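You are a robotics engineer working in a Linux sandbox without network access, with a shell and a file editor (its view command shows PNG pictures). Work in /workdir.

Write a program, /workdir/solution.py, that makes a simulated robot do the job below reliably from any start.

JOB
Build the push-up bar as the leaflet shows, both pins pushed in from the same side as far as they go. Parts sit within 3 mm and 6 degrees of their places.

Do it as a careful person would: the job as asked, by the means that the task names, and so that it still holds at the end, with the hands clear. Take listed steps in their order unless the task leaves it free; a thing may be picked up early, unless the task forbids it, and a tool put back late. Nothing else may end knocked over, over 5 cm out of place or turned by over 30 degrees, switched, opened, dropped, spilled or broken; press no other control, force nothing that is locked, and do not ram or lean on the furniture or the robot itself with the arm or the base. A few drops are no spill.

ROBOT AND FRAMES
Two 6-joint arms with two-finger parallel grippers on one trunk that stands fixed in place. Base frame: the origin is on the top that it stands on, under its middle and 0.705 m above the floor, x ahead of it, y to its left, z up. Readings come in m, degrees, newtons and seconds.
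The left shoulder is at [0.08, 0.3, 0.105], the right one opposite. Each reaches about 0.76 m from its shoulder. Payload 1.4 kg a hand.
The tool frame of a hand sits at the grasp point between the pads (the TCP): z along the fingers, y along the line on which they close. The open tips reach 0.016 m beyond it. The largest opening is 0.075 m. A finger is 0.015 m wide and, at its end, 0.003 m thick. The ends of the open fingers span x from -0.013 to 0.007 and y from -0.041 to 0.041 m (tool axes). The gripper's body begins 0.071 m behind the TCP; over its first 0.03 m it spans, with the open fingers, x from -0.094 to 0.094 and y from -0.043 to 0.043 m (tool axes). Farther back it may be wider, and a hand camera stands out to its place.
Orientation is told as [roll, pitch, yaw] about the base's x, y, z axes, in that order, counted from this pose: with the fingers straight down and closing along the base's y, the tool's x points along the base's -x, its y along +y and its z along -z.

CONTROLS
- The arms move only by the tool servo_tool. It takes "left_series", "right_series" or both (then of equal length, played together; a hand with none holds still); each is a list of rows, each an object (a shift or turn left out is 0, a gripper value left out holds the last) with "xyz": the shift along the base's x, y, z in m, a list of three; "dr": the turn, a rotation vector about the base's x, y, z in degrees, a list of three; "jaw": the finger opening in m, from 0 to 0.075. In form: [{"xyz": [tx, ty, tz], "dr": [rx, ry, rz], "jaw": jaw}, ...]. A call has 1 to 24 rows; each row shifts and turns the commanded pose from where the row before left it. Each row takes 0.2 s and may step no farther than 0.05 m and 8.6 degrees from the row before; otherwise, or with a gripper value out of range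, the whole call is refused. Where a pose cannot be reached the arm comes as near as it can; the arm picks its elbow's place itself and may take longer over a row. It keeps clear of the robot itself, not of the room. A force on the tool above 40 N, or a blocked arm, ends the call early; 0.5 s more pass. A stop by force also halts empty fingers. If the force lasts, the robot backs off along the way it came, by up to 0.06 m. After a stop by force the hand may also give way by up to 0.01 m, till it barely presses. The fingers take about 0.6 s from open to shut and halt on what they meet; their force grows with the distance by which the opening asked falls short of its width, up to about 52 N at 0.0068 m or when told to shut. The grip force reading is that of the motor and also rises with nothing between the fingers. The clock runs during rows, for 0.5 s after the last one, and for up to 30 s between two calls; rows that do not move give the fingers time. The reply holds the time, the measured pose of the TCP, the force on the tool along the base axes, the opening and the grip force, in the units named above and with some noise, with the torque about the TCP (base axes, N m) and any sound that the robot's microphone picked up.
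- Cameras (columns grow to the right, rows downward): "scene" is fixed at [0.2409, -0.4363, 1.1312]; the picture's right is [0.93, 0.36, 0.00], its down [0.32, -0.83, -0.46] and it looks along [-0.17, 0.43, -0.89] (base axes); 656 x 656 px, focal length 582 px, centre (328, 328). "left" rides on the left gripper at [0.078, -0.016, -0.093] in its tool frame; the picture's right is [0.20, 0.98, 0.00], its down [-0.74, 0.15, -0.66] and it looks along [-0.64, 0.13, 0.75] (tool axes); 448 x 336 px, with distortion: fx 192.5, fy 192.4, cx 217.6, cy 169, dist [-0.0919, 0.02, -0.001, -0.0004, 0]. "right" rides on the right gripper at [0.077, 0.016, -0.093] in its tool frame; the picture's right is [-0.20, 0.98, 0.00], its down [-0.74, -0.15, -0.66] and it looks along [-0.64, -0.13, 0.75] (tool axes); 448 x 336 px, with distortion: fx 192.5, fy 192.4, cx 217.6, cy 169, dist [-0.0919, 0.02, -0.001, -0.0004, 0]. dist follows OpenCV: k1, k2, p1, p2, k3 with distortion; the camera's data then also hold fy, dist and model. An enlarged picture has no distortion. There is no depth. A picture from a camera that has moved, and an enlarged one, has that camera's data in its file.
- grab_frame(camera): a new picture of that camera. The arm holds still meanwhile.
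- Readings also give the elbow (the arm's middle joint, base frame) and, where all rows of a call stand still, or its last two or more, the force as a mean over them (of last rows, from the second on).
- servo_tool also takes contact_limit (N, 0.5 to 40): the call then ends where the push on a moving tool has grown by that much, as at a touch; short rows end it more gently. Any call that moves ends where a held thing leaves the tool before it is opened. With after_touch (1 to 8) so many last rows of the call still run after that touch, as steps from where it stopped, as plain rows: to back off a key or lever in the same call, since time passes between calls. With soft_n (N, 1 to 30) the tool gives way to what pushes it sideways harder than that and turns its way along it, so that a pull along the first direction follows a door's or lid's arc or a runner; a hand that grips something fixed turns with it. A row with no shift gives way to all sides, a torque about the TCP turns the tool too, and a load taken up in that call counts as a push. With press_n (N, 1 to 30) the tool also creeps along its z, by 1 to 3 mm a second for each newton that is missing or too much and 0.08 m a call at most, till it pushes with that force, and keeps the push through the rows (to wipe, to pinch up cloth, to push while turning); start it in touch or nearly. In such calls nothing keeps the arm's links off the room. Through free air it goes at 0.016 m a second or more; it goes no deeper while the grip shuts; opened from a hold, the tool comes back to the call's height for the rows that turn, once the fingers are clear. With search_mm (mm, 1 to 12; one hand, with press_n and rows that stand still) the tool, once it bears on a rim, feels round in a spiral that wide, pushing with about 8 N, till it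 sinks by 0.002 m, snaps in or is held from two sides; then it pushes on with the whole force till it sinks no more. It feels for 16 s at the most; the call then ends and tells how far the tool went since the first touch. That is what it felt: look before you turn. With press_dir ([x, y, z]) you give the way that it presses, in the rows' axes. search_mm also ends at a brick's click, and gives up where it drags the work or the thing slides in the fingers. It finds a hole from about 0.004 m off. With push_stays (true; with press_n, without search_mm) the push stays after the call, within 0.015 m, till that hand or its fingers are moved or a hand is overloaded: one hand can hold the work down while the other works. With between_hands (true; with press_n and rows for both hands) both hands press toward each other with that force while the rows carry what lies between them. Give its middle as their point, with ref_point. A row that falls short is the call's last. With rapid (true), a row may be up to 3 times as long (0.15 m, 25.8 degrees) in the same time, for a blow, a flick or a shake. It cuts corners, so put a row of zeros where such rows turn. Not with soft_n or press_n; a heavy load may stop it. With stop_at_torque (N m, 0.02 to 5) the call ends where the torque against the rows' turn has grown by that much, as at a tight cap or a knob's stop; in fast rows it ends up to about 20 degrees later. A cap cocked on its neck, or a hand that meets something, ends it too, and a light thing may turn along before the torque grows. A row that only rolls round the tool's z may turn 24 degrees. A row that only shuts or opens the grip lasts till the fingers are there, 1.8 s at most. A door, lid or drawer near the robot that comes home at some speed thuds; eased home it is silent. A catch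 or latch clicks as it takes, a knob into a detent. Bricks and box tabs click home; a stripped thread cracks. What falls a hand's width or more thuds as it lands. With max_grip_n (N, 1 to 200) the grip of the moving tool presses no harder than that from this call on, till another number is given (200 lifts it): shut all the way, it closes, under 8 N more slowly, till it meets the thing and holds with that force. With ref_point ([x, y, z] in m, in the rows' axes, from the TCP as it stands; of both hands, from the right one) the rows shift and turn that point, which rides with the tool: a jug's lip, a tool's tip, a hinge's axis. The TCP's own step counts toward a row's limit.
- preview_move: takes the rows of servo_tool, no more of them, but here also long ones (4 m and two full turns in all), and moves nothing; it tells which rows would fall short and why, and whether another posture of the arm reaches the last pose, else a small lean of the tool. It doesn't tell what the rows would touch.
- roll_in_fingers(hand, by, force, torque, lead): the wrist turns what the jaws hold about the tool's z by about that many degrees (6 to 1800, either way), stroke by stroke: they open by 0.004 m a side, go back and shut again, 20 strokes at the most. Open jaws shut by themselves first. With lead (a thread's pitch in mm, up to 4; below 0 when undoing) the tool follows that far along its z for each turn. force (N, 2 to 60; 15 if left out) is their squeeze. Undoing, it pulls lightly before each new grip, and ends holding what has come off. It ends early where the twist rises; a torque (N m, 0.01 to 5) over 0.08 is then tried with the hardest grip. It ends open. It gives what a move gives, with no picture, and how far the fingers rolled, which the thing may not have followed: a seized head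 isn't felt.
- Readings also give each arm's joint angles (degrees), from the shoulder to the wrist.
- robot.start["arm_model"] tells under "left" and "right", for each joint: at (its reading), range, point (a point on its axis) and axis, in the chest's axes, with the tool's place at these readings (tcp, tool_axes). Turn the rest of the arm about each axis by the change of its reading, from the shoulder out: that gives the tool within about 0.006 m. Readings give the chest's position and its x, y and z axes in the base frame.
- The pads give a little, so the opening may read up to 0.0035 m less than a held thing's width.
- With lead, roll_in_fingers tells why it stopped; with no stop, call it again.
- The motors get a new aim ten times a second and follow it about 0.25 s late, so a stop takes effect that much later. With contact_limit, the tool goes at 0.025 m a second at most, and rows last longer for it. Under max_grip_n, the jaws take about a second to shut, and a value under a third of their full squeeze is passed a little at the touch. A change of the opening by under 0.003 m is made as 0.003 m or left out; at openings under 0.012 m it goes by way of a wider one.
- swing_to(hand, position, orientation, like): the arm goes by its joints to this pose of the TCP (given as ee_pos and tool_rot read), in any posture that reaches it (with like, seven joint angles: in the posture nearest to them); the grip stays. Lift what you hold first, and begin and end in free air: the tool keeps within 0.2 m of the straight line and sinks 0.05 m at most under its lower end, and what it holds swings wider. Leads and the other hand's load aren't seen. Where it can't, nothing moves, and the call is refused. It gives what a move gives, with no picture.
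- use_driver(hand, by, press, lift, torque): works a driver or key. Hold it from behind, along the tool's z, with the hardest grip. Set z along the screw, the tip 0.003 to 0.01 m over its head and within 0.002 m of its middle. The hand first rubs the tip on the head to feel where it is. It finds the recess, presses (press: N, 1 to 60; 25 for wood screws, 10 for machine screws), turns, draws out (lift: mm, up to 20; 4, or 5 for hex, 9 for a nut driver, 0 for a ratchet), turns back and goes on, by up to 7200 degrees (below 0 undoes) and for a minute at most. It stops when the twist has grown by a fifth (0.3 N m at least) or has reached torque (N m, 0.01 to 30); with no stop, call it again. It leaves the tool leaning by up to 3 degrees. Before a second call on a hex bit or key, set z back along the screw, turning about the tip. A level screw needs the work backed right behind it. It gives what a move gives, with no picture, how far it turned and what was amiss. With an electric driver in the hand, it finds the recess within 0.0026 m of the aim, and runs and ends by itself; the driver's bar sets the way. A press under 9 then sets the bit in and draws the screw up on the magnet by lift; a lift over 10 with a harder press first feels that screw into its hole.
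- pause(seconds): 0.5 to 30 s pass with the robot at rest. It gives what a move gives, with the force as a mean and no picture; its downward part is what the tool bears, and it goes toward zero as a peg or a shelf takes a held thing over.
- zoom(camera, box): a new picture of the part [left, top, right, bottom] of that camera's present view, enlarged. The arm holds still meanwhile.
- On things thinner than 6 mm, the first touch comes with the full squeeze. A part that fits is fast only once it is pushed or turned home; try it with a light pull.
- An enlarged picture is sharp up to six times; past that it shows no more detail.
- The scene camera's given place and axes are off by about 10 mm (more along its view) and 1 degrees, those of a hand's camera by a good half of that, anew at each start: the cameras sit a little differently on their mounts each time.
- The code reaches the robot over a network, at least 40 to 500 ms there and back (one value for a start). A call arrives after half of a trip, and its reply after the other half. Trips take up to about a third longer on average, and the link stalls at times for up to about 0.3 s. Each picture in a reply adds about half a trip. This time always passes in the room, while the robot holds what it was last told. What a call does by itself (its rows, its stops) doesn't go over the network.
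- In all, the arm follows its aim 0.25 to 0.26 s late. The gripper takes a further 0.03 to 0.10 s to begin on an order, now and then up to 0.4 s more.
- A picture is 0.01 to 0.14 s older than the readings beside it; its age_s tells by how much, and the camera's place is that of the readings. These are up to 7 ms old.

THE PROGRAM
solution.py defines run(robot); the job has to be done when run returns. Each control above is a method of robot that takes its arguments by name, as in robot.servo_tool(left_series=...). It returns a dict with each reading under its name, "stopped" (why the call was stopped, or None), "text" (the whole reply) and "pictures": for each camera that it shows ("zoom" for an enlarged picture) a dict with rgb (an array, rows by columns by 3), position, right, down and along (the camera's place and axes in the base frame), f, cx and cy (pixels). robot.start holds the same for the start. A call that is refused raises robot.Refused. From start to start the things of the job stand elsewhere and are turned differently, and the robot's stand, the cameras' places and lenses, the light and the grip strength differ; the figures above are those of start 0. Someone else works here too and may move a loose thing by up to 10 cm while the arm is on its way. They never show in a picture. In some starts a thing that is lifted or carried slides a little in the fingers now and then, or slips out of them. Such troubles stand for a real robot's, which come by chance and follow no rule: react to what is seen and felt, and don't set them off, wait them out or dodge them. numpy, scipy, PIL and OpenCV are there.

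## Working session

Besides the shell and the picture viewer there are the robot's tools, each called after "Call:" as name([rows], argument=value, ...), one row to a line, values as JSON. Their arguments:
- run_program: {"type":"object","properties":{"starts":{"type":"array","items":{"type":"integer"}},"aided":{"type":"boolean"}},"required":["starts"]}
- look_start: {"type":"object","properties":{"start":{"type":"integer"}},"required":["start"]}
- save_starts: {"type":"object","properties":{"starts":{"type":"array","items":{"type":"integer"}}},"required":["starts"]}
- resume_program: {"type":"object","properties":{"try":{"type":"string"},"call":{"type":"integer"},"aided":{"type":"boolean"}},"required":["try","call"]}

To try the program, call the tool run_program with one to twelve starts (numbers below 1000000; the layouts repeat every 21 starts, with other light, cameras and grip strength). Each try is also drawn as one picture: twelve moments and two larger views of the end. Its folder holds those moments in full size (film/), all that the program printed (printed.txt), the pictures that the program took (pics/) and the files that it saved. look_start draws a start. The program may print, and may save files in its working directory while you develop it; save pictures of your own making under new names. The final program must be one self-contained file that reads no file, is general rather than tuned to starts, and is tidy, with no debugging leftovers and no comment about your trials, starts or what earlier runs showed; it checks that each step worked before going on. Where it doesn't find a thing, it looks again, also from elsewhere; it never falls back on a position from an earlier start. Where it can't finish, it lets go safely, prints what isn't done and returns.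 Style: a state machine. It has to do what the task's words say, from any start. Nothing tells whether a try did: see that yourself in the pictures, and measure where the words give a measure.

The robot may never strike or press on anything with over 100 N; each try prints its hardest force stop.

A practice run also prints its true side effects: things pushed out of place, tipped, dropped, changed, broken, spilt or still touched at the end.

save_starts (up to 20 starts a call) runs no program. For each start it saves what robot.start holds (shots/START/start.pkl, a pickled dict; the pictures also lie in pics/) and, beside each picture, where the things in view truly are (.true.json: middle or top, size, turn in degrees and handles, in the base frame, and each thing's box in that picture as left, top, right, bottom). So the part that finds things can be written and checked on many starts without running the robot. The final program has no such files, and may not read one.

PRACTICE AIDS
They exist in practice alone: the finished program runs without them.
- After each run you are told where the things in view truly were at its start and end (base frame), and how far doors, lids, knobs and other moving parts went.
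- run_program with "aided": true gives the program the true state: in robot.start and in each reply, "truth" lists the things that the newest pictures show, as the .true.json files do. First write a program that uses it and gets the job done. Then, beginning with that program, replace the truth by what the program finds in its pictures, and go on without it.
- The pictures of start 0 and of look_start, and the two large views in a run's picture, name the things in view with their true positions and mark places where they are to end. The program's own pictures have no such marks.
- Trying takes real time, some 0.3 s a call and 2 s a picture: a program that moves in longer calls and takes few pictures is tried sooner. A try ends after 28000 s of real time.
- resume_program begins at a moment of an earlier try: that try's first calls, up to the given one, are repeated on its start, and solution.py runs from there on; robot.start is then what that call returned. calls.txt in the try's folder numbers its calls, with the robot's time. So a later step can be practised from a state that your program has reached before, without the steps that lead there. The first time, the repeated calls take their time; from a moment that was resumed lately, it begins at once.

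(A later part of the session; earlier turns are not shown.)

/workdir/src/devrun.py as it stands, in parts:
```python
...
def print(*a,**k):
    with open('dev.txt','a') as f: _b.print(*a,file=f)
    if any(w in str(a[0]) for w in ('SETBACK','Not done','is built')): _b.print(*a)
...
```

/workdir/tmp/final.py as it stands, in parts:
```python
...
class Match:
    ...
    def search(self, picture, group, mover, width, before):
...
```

View /workdir/tmp/sb/46.png

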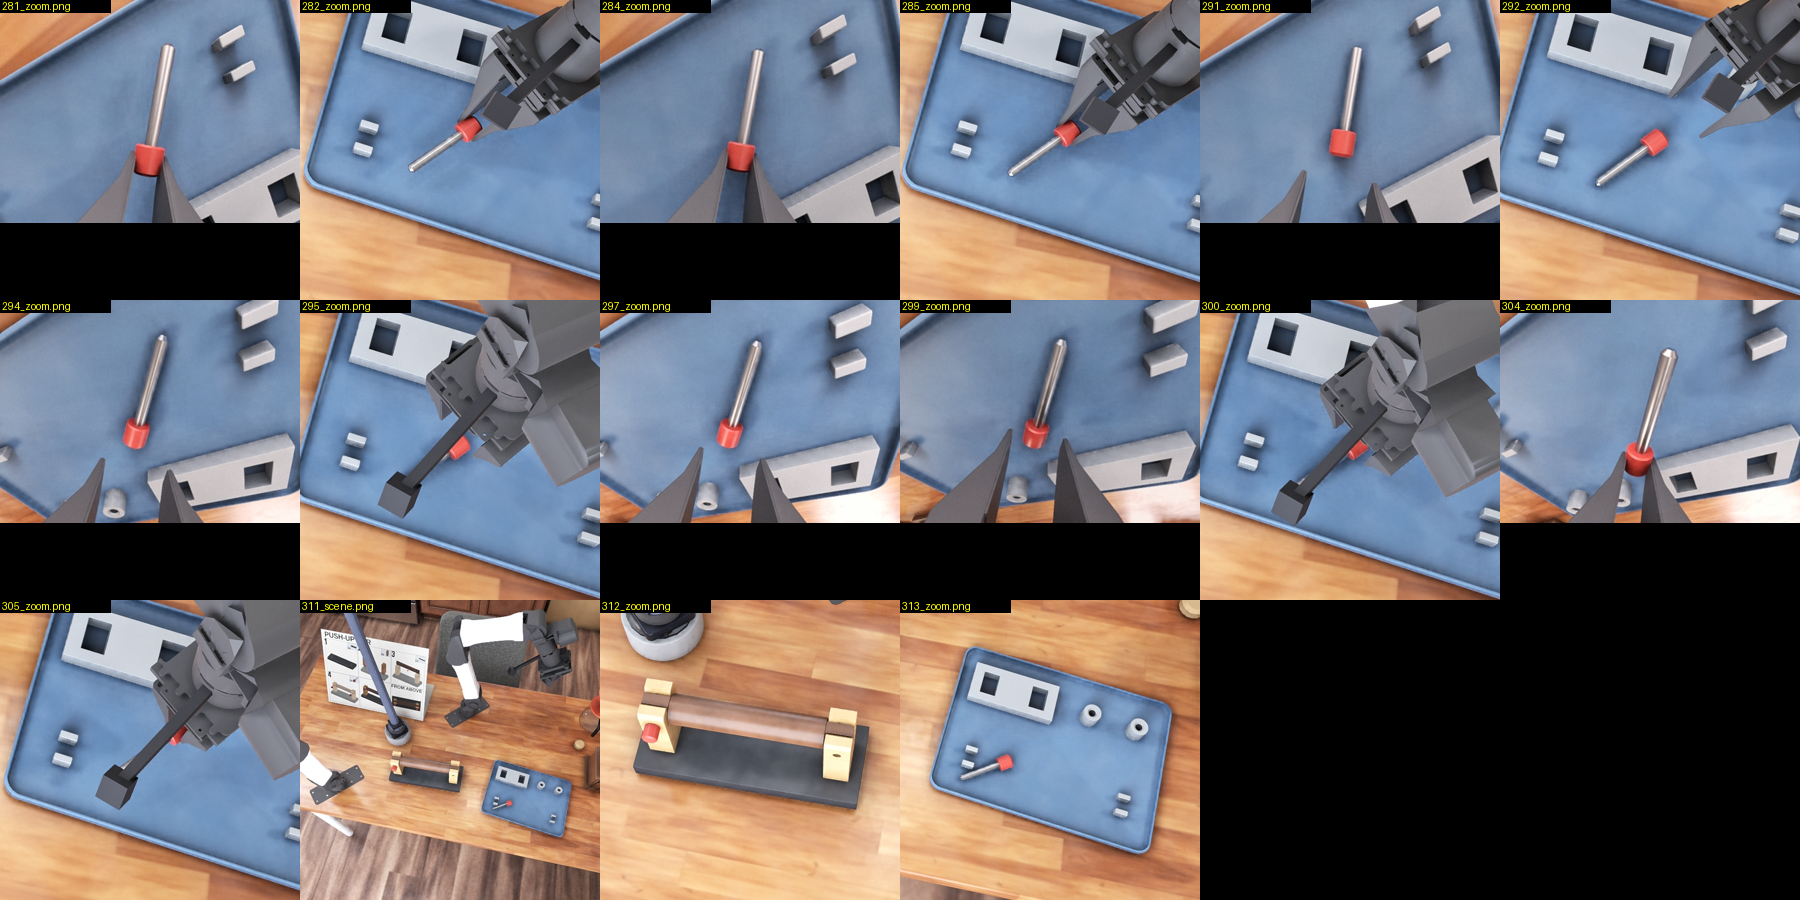

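View /workdir/tmp/sb/51.png

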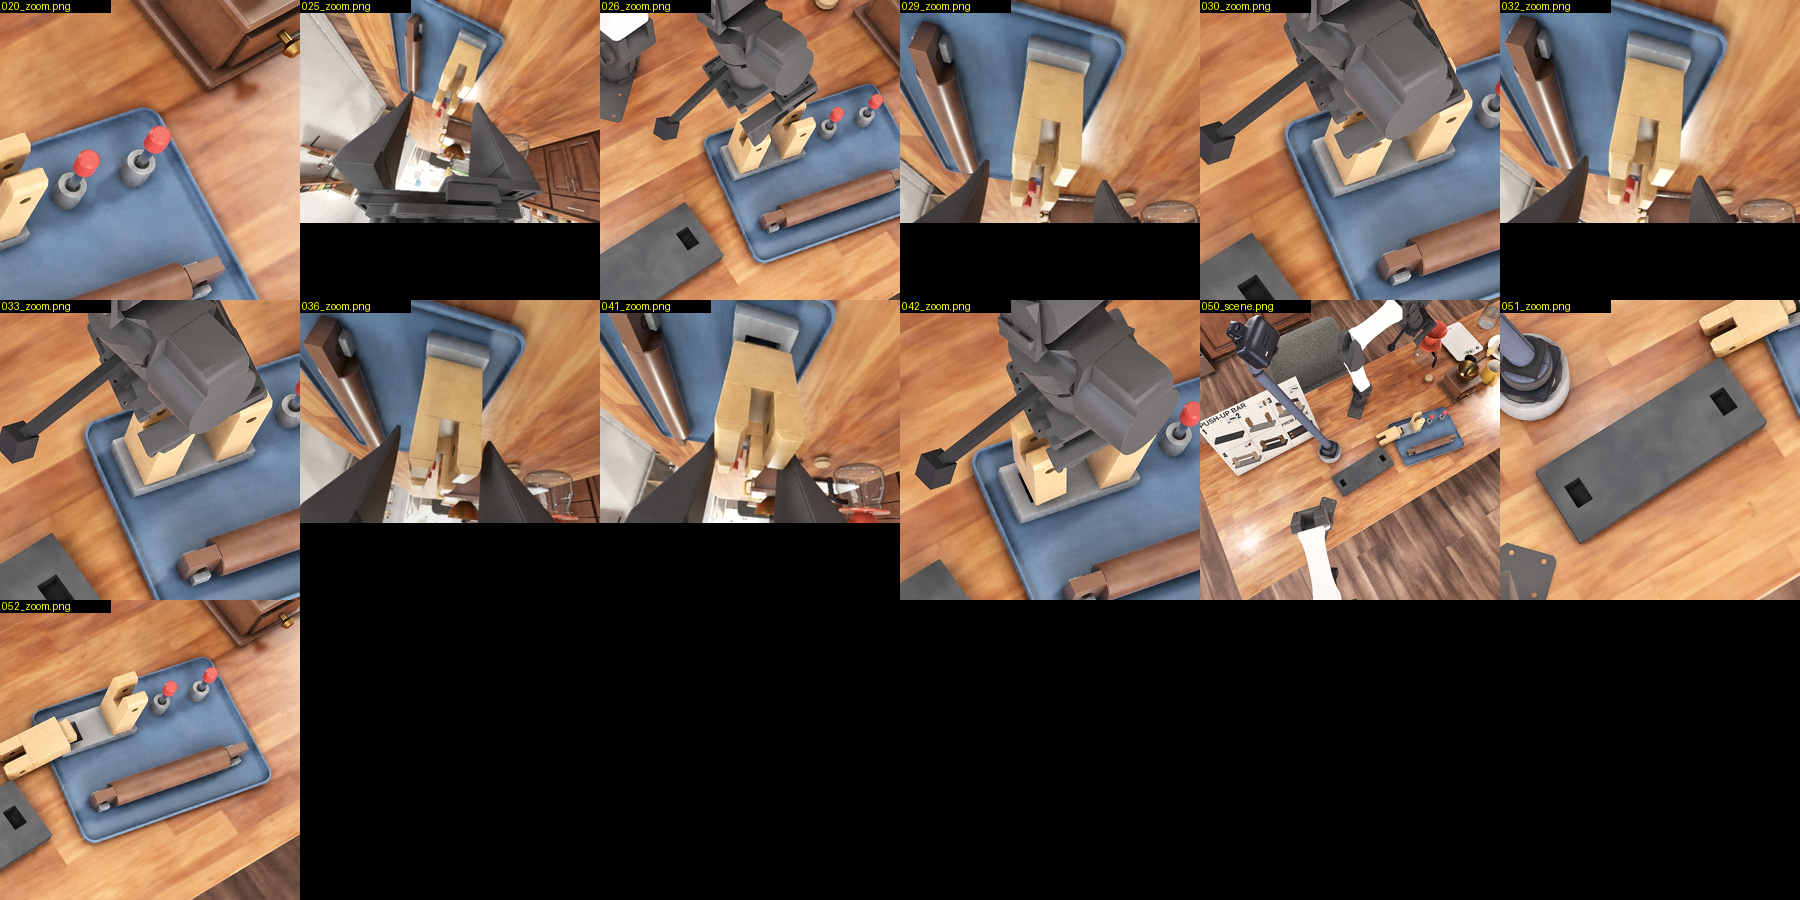

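View /workdir/tmp/sb/55a.png

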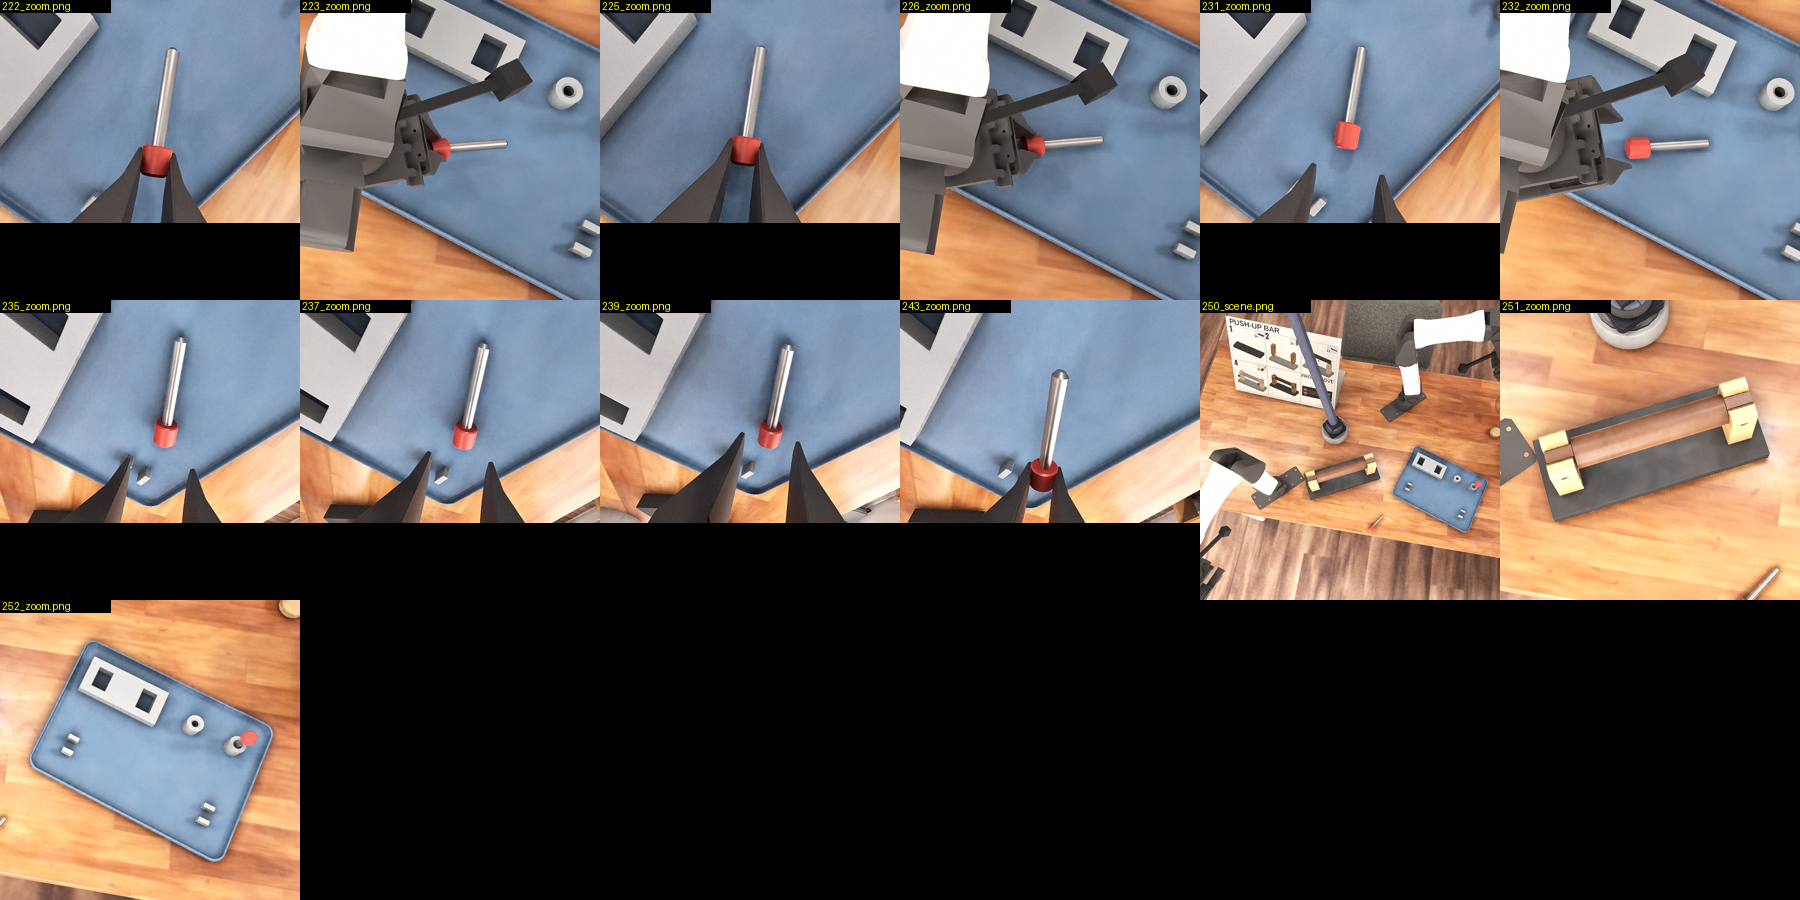

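View /workdir/tmp/sb/55b.png

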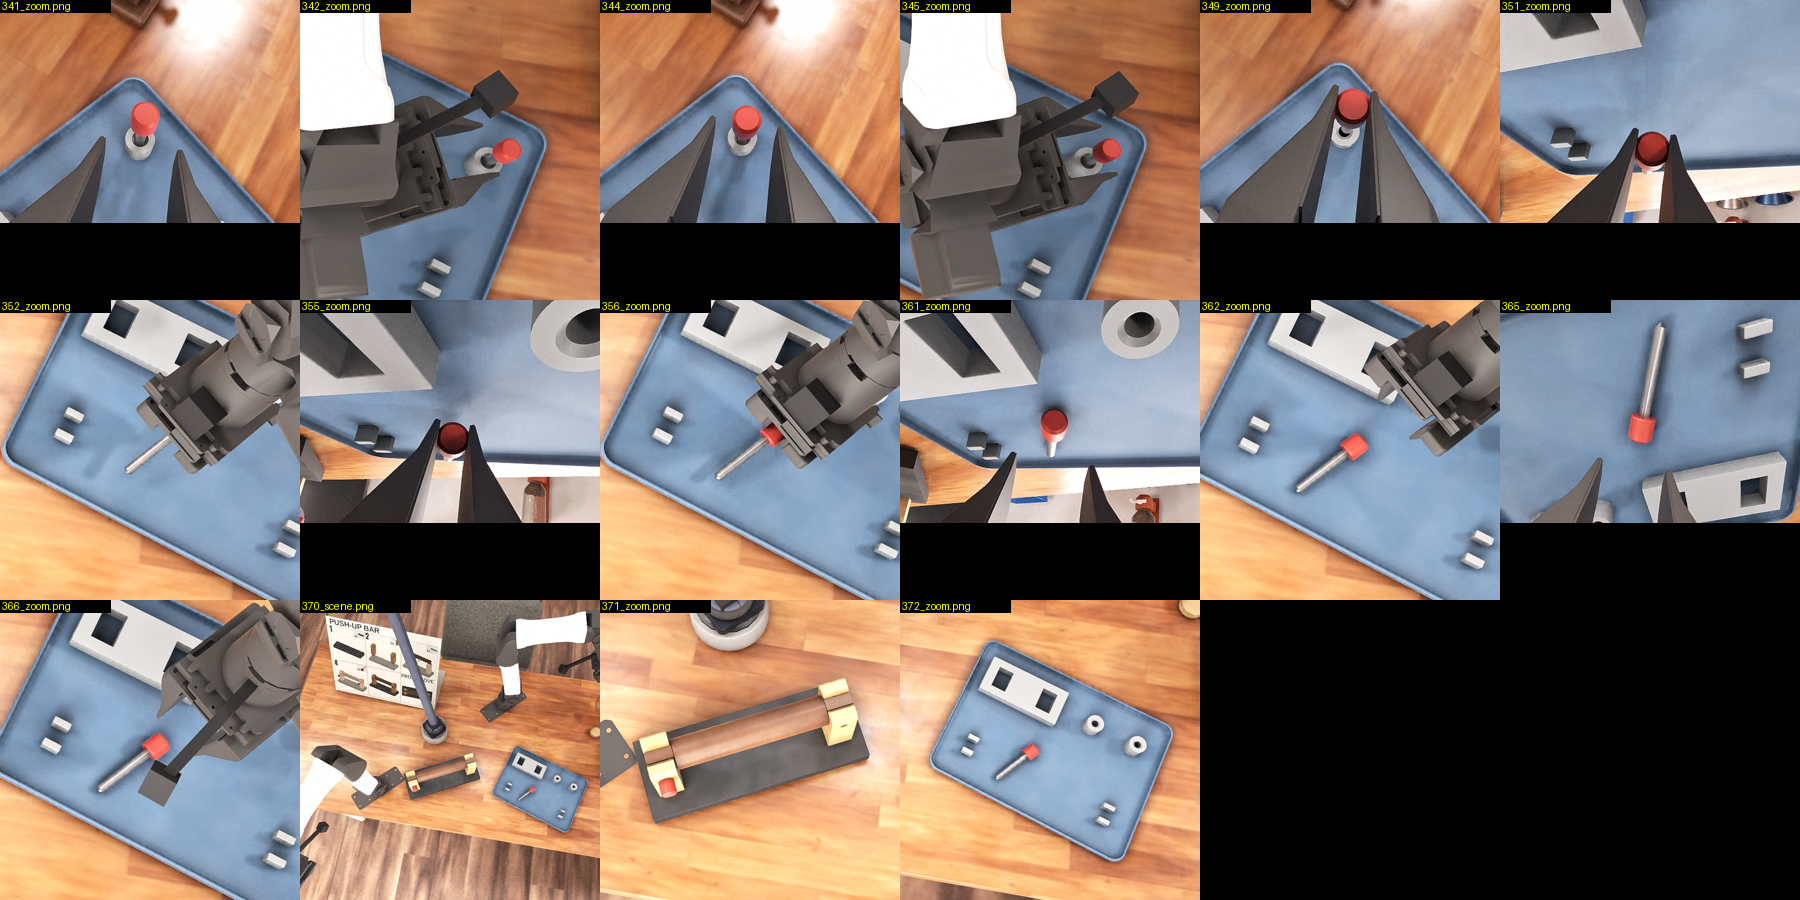

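View /workdir/tmp/sb/53a.png

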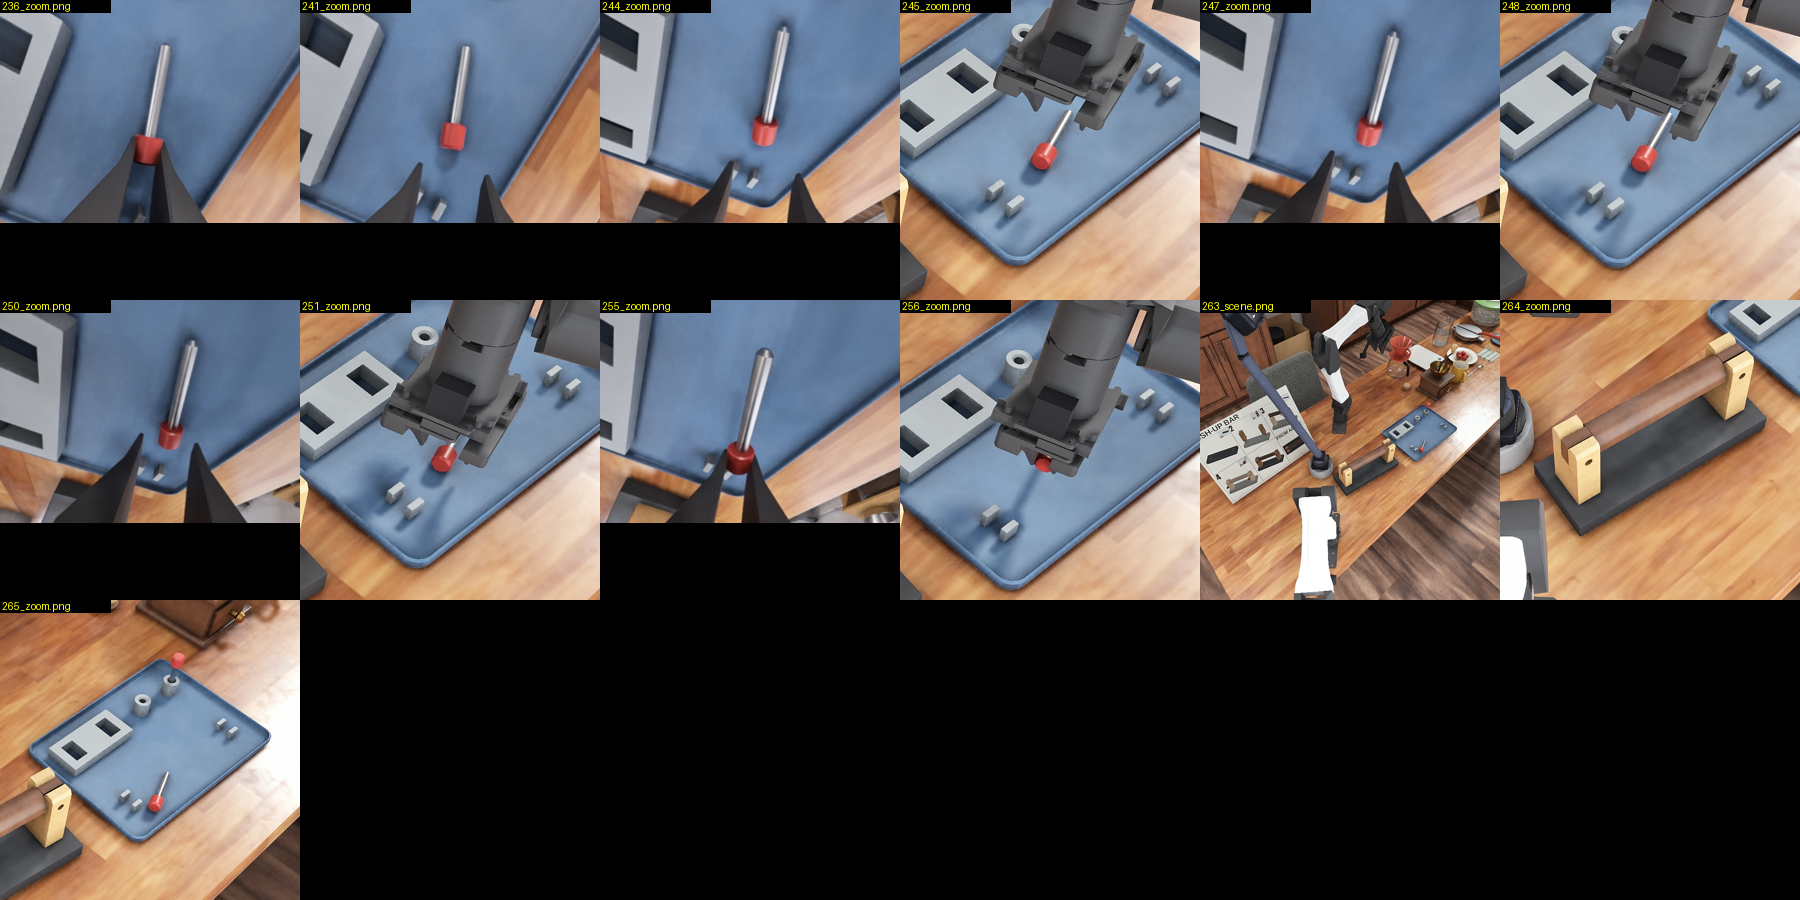

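View /workdir/tmp/sb/53b.png

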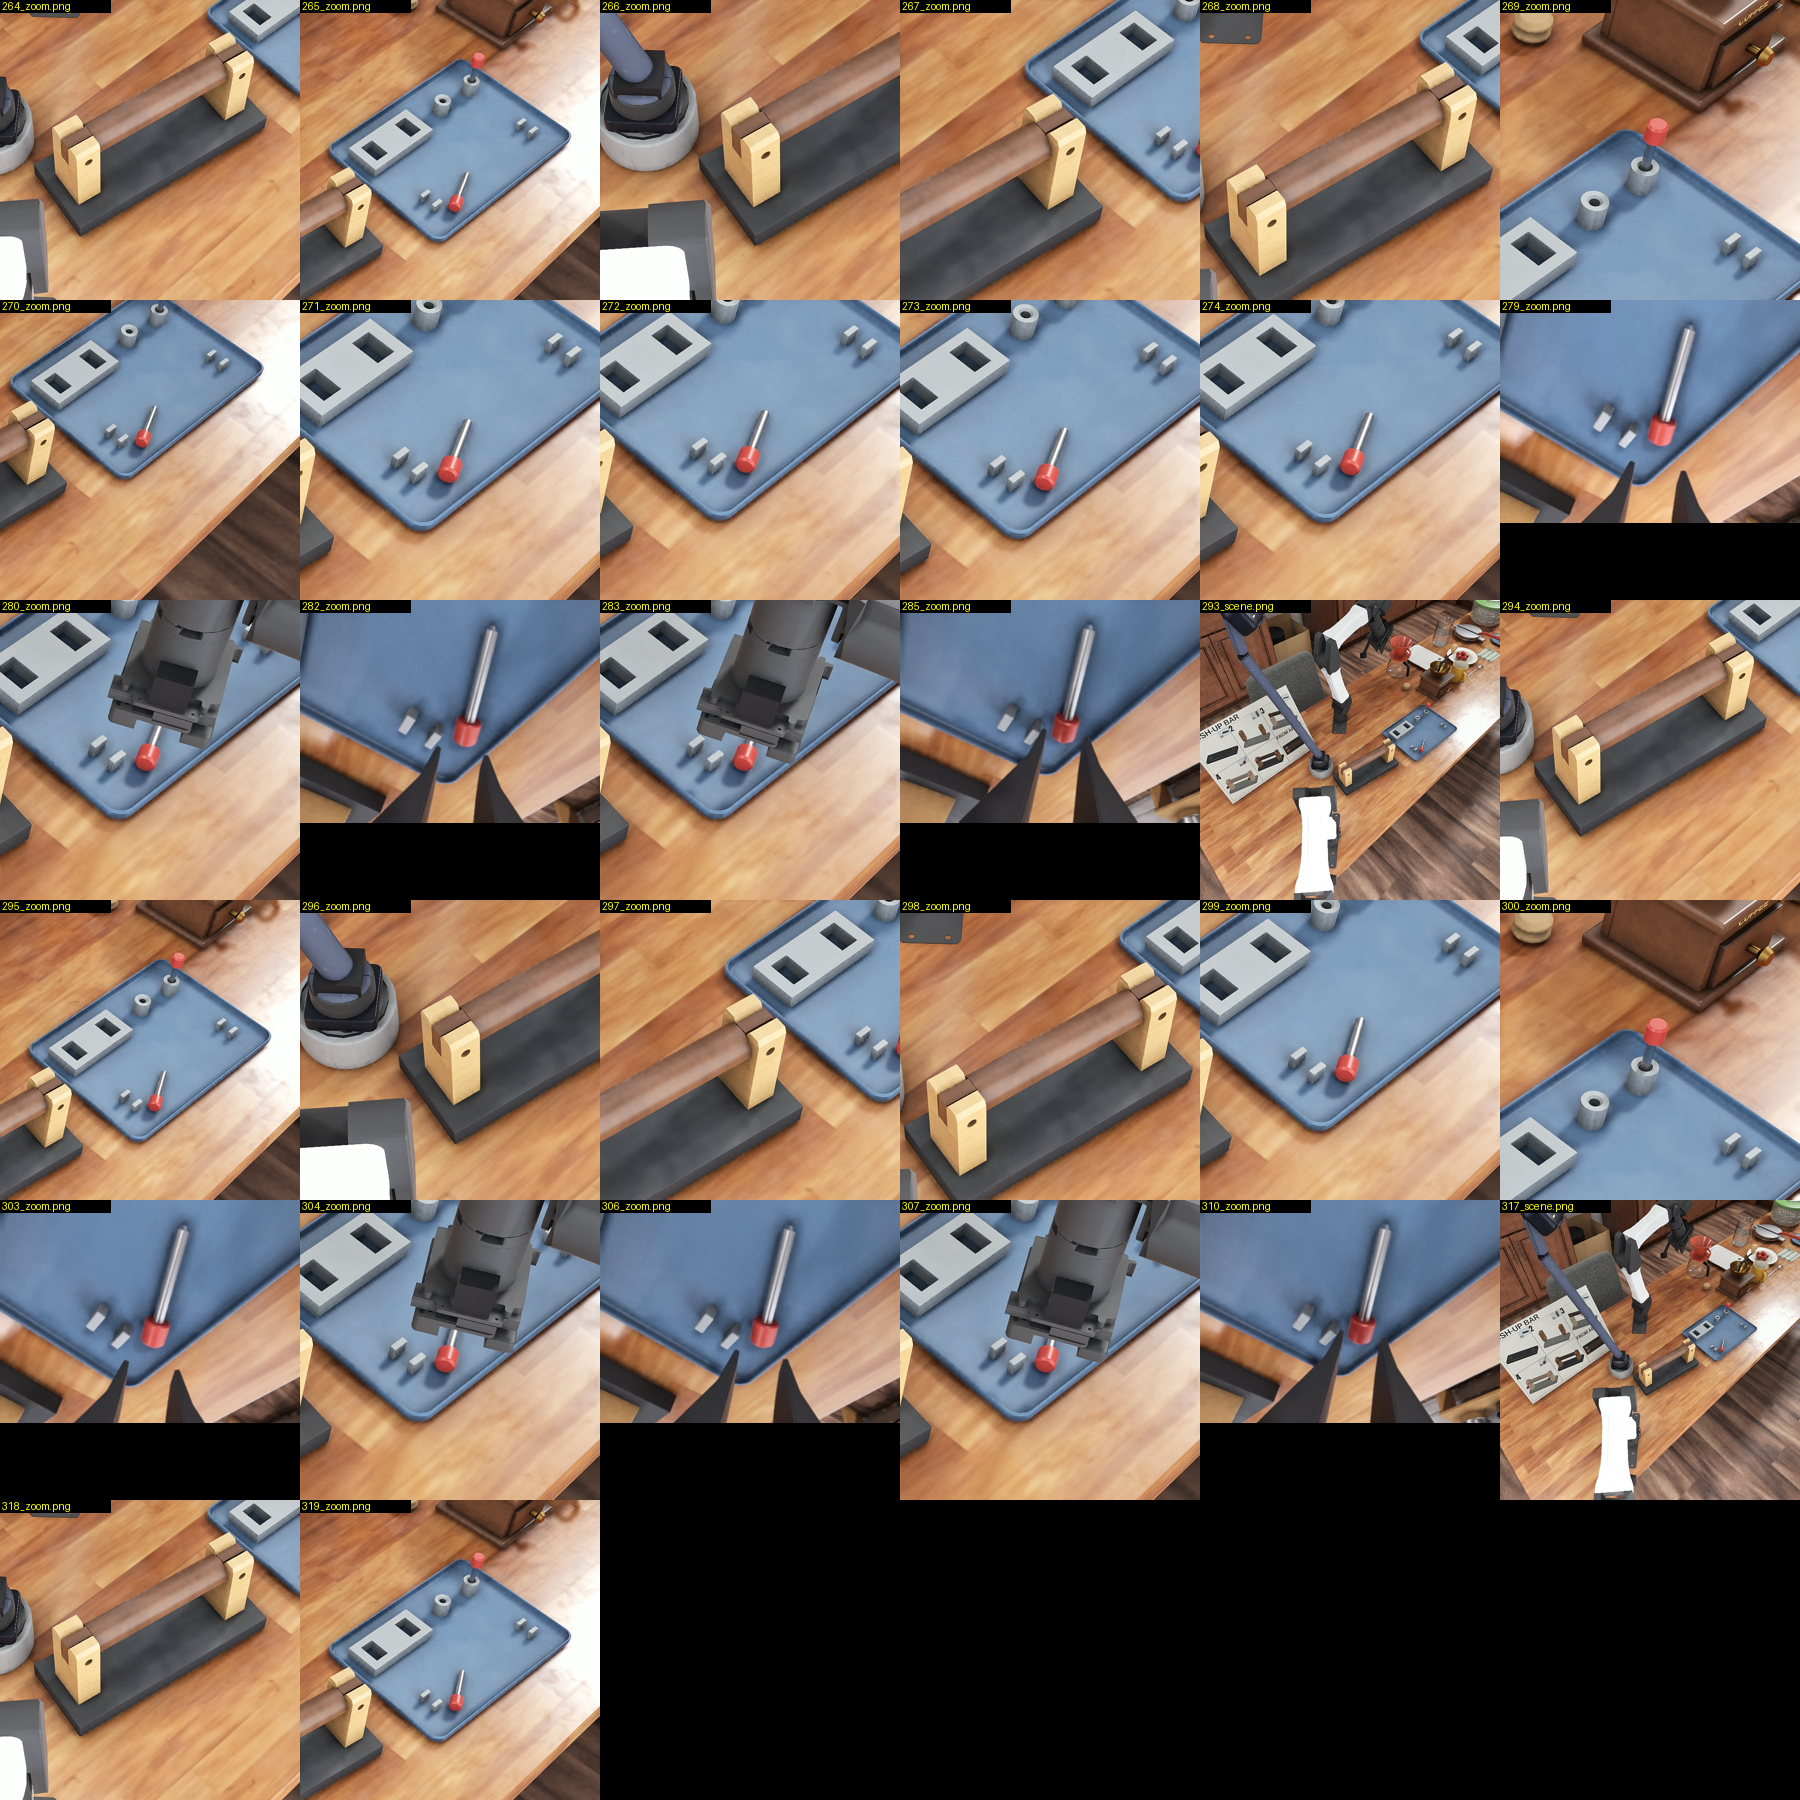

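```bash
cd /workdir; python3 - <<'EOF'
import os,re
tried=sorted({int(m.group(1)) for d in os.listdir('runs') if (m:=re.search(r'start(\d+)',d))})
print('tried',tried)
print('shots',sorted(int(d) for d in os.listdir('shots') if d.isdigit()))
done={int(d.split('start')[1])%21 for d in os.listdir('runs') if d.startswith('030_')}
print('layouts not run with the final file',sorted(set(range(21))-done))
EOF
df -h . | tail -1
```

```text
tried [0, 1, 2, 3, 4, 5, 6, 7, 8, 9, 10, 11, 12, 13, 14, 15, 16, 17, 18, 19, 20, 21, 23, 26, 27, 39, 43, 45, 46, 49, 50, 51, 52, 53, 54, 55, 56, 106, 108, 110, 114, 115, 118, 119, 120, 121, 122, 123, 124]
shots [0, 1, 2, 3, 4, 5, 6, 7, 8, 9, 10, 11, 12, 13, 14, 15, 16, 17, 18, 19]
layouts not run with the final file [0, 2, 5, 6, 15, 16, 17, 18, 19]
/dev/vda        252G   14G   68G  17% /
```

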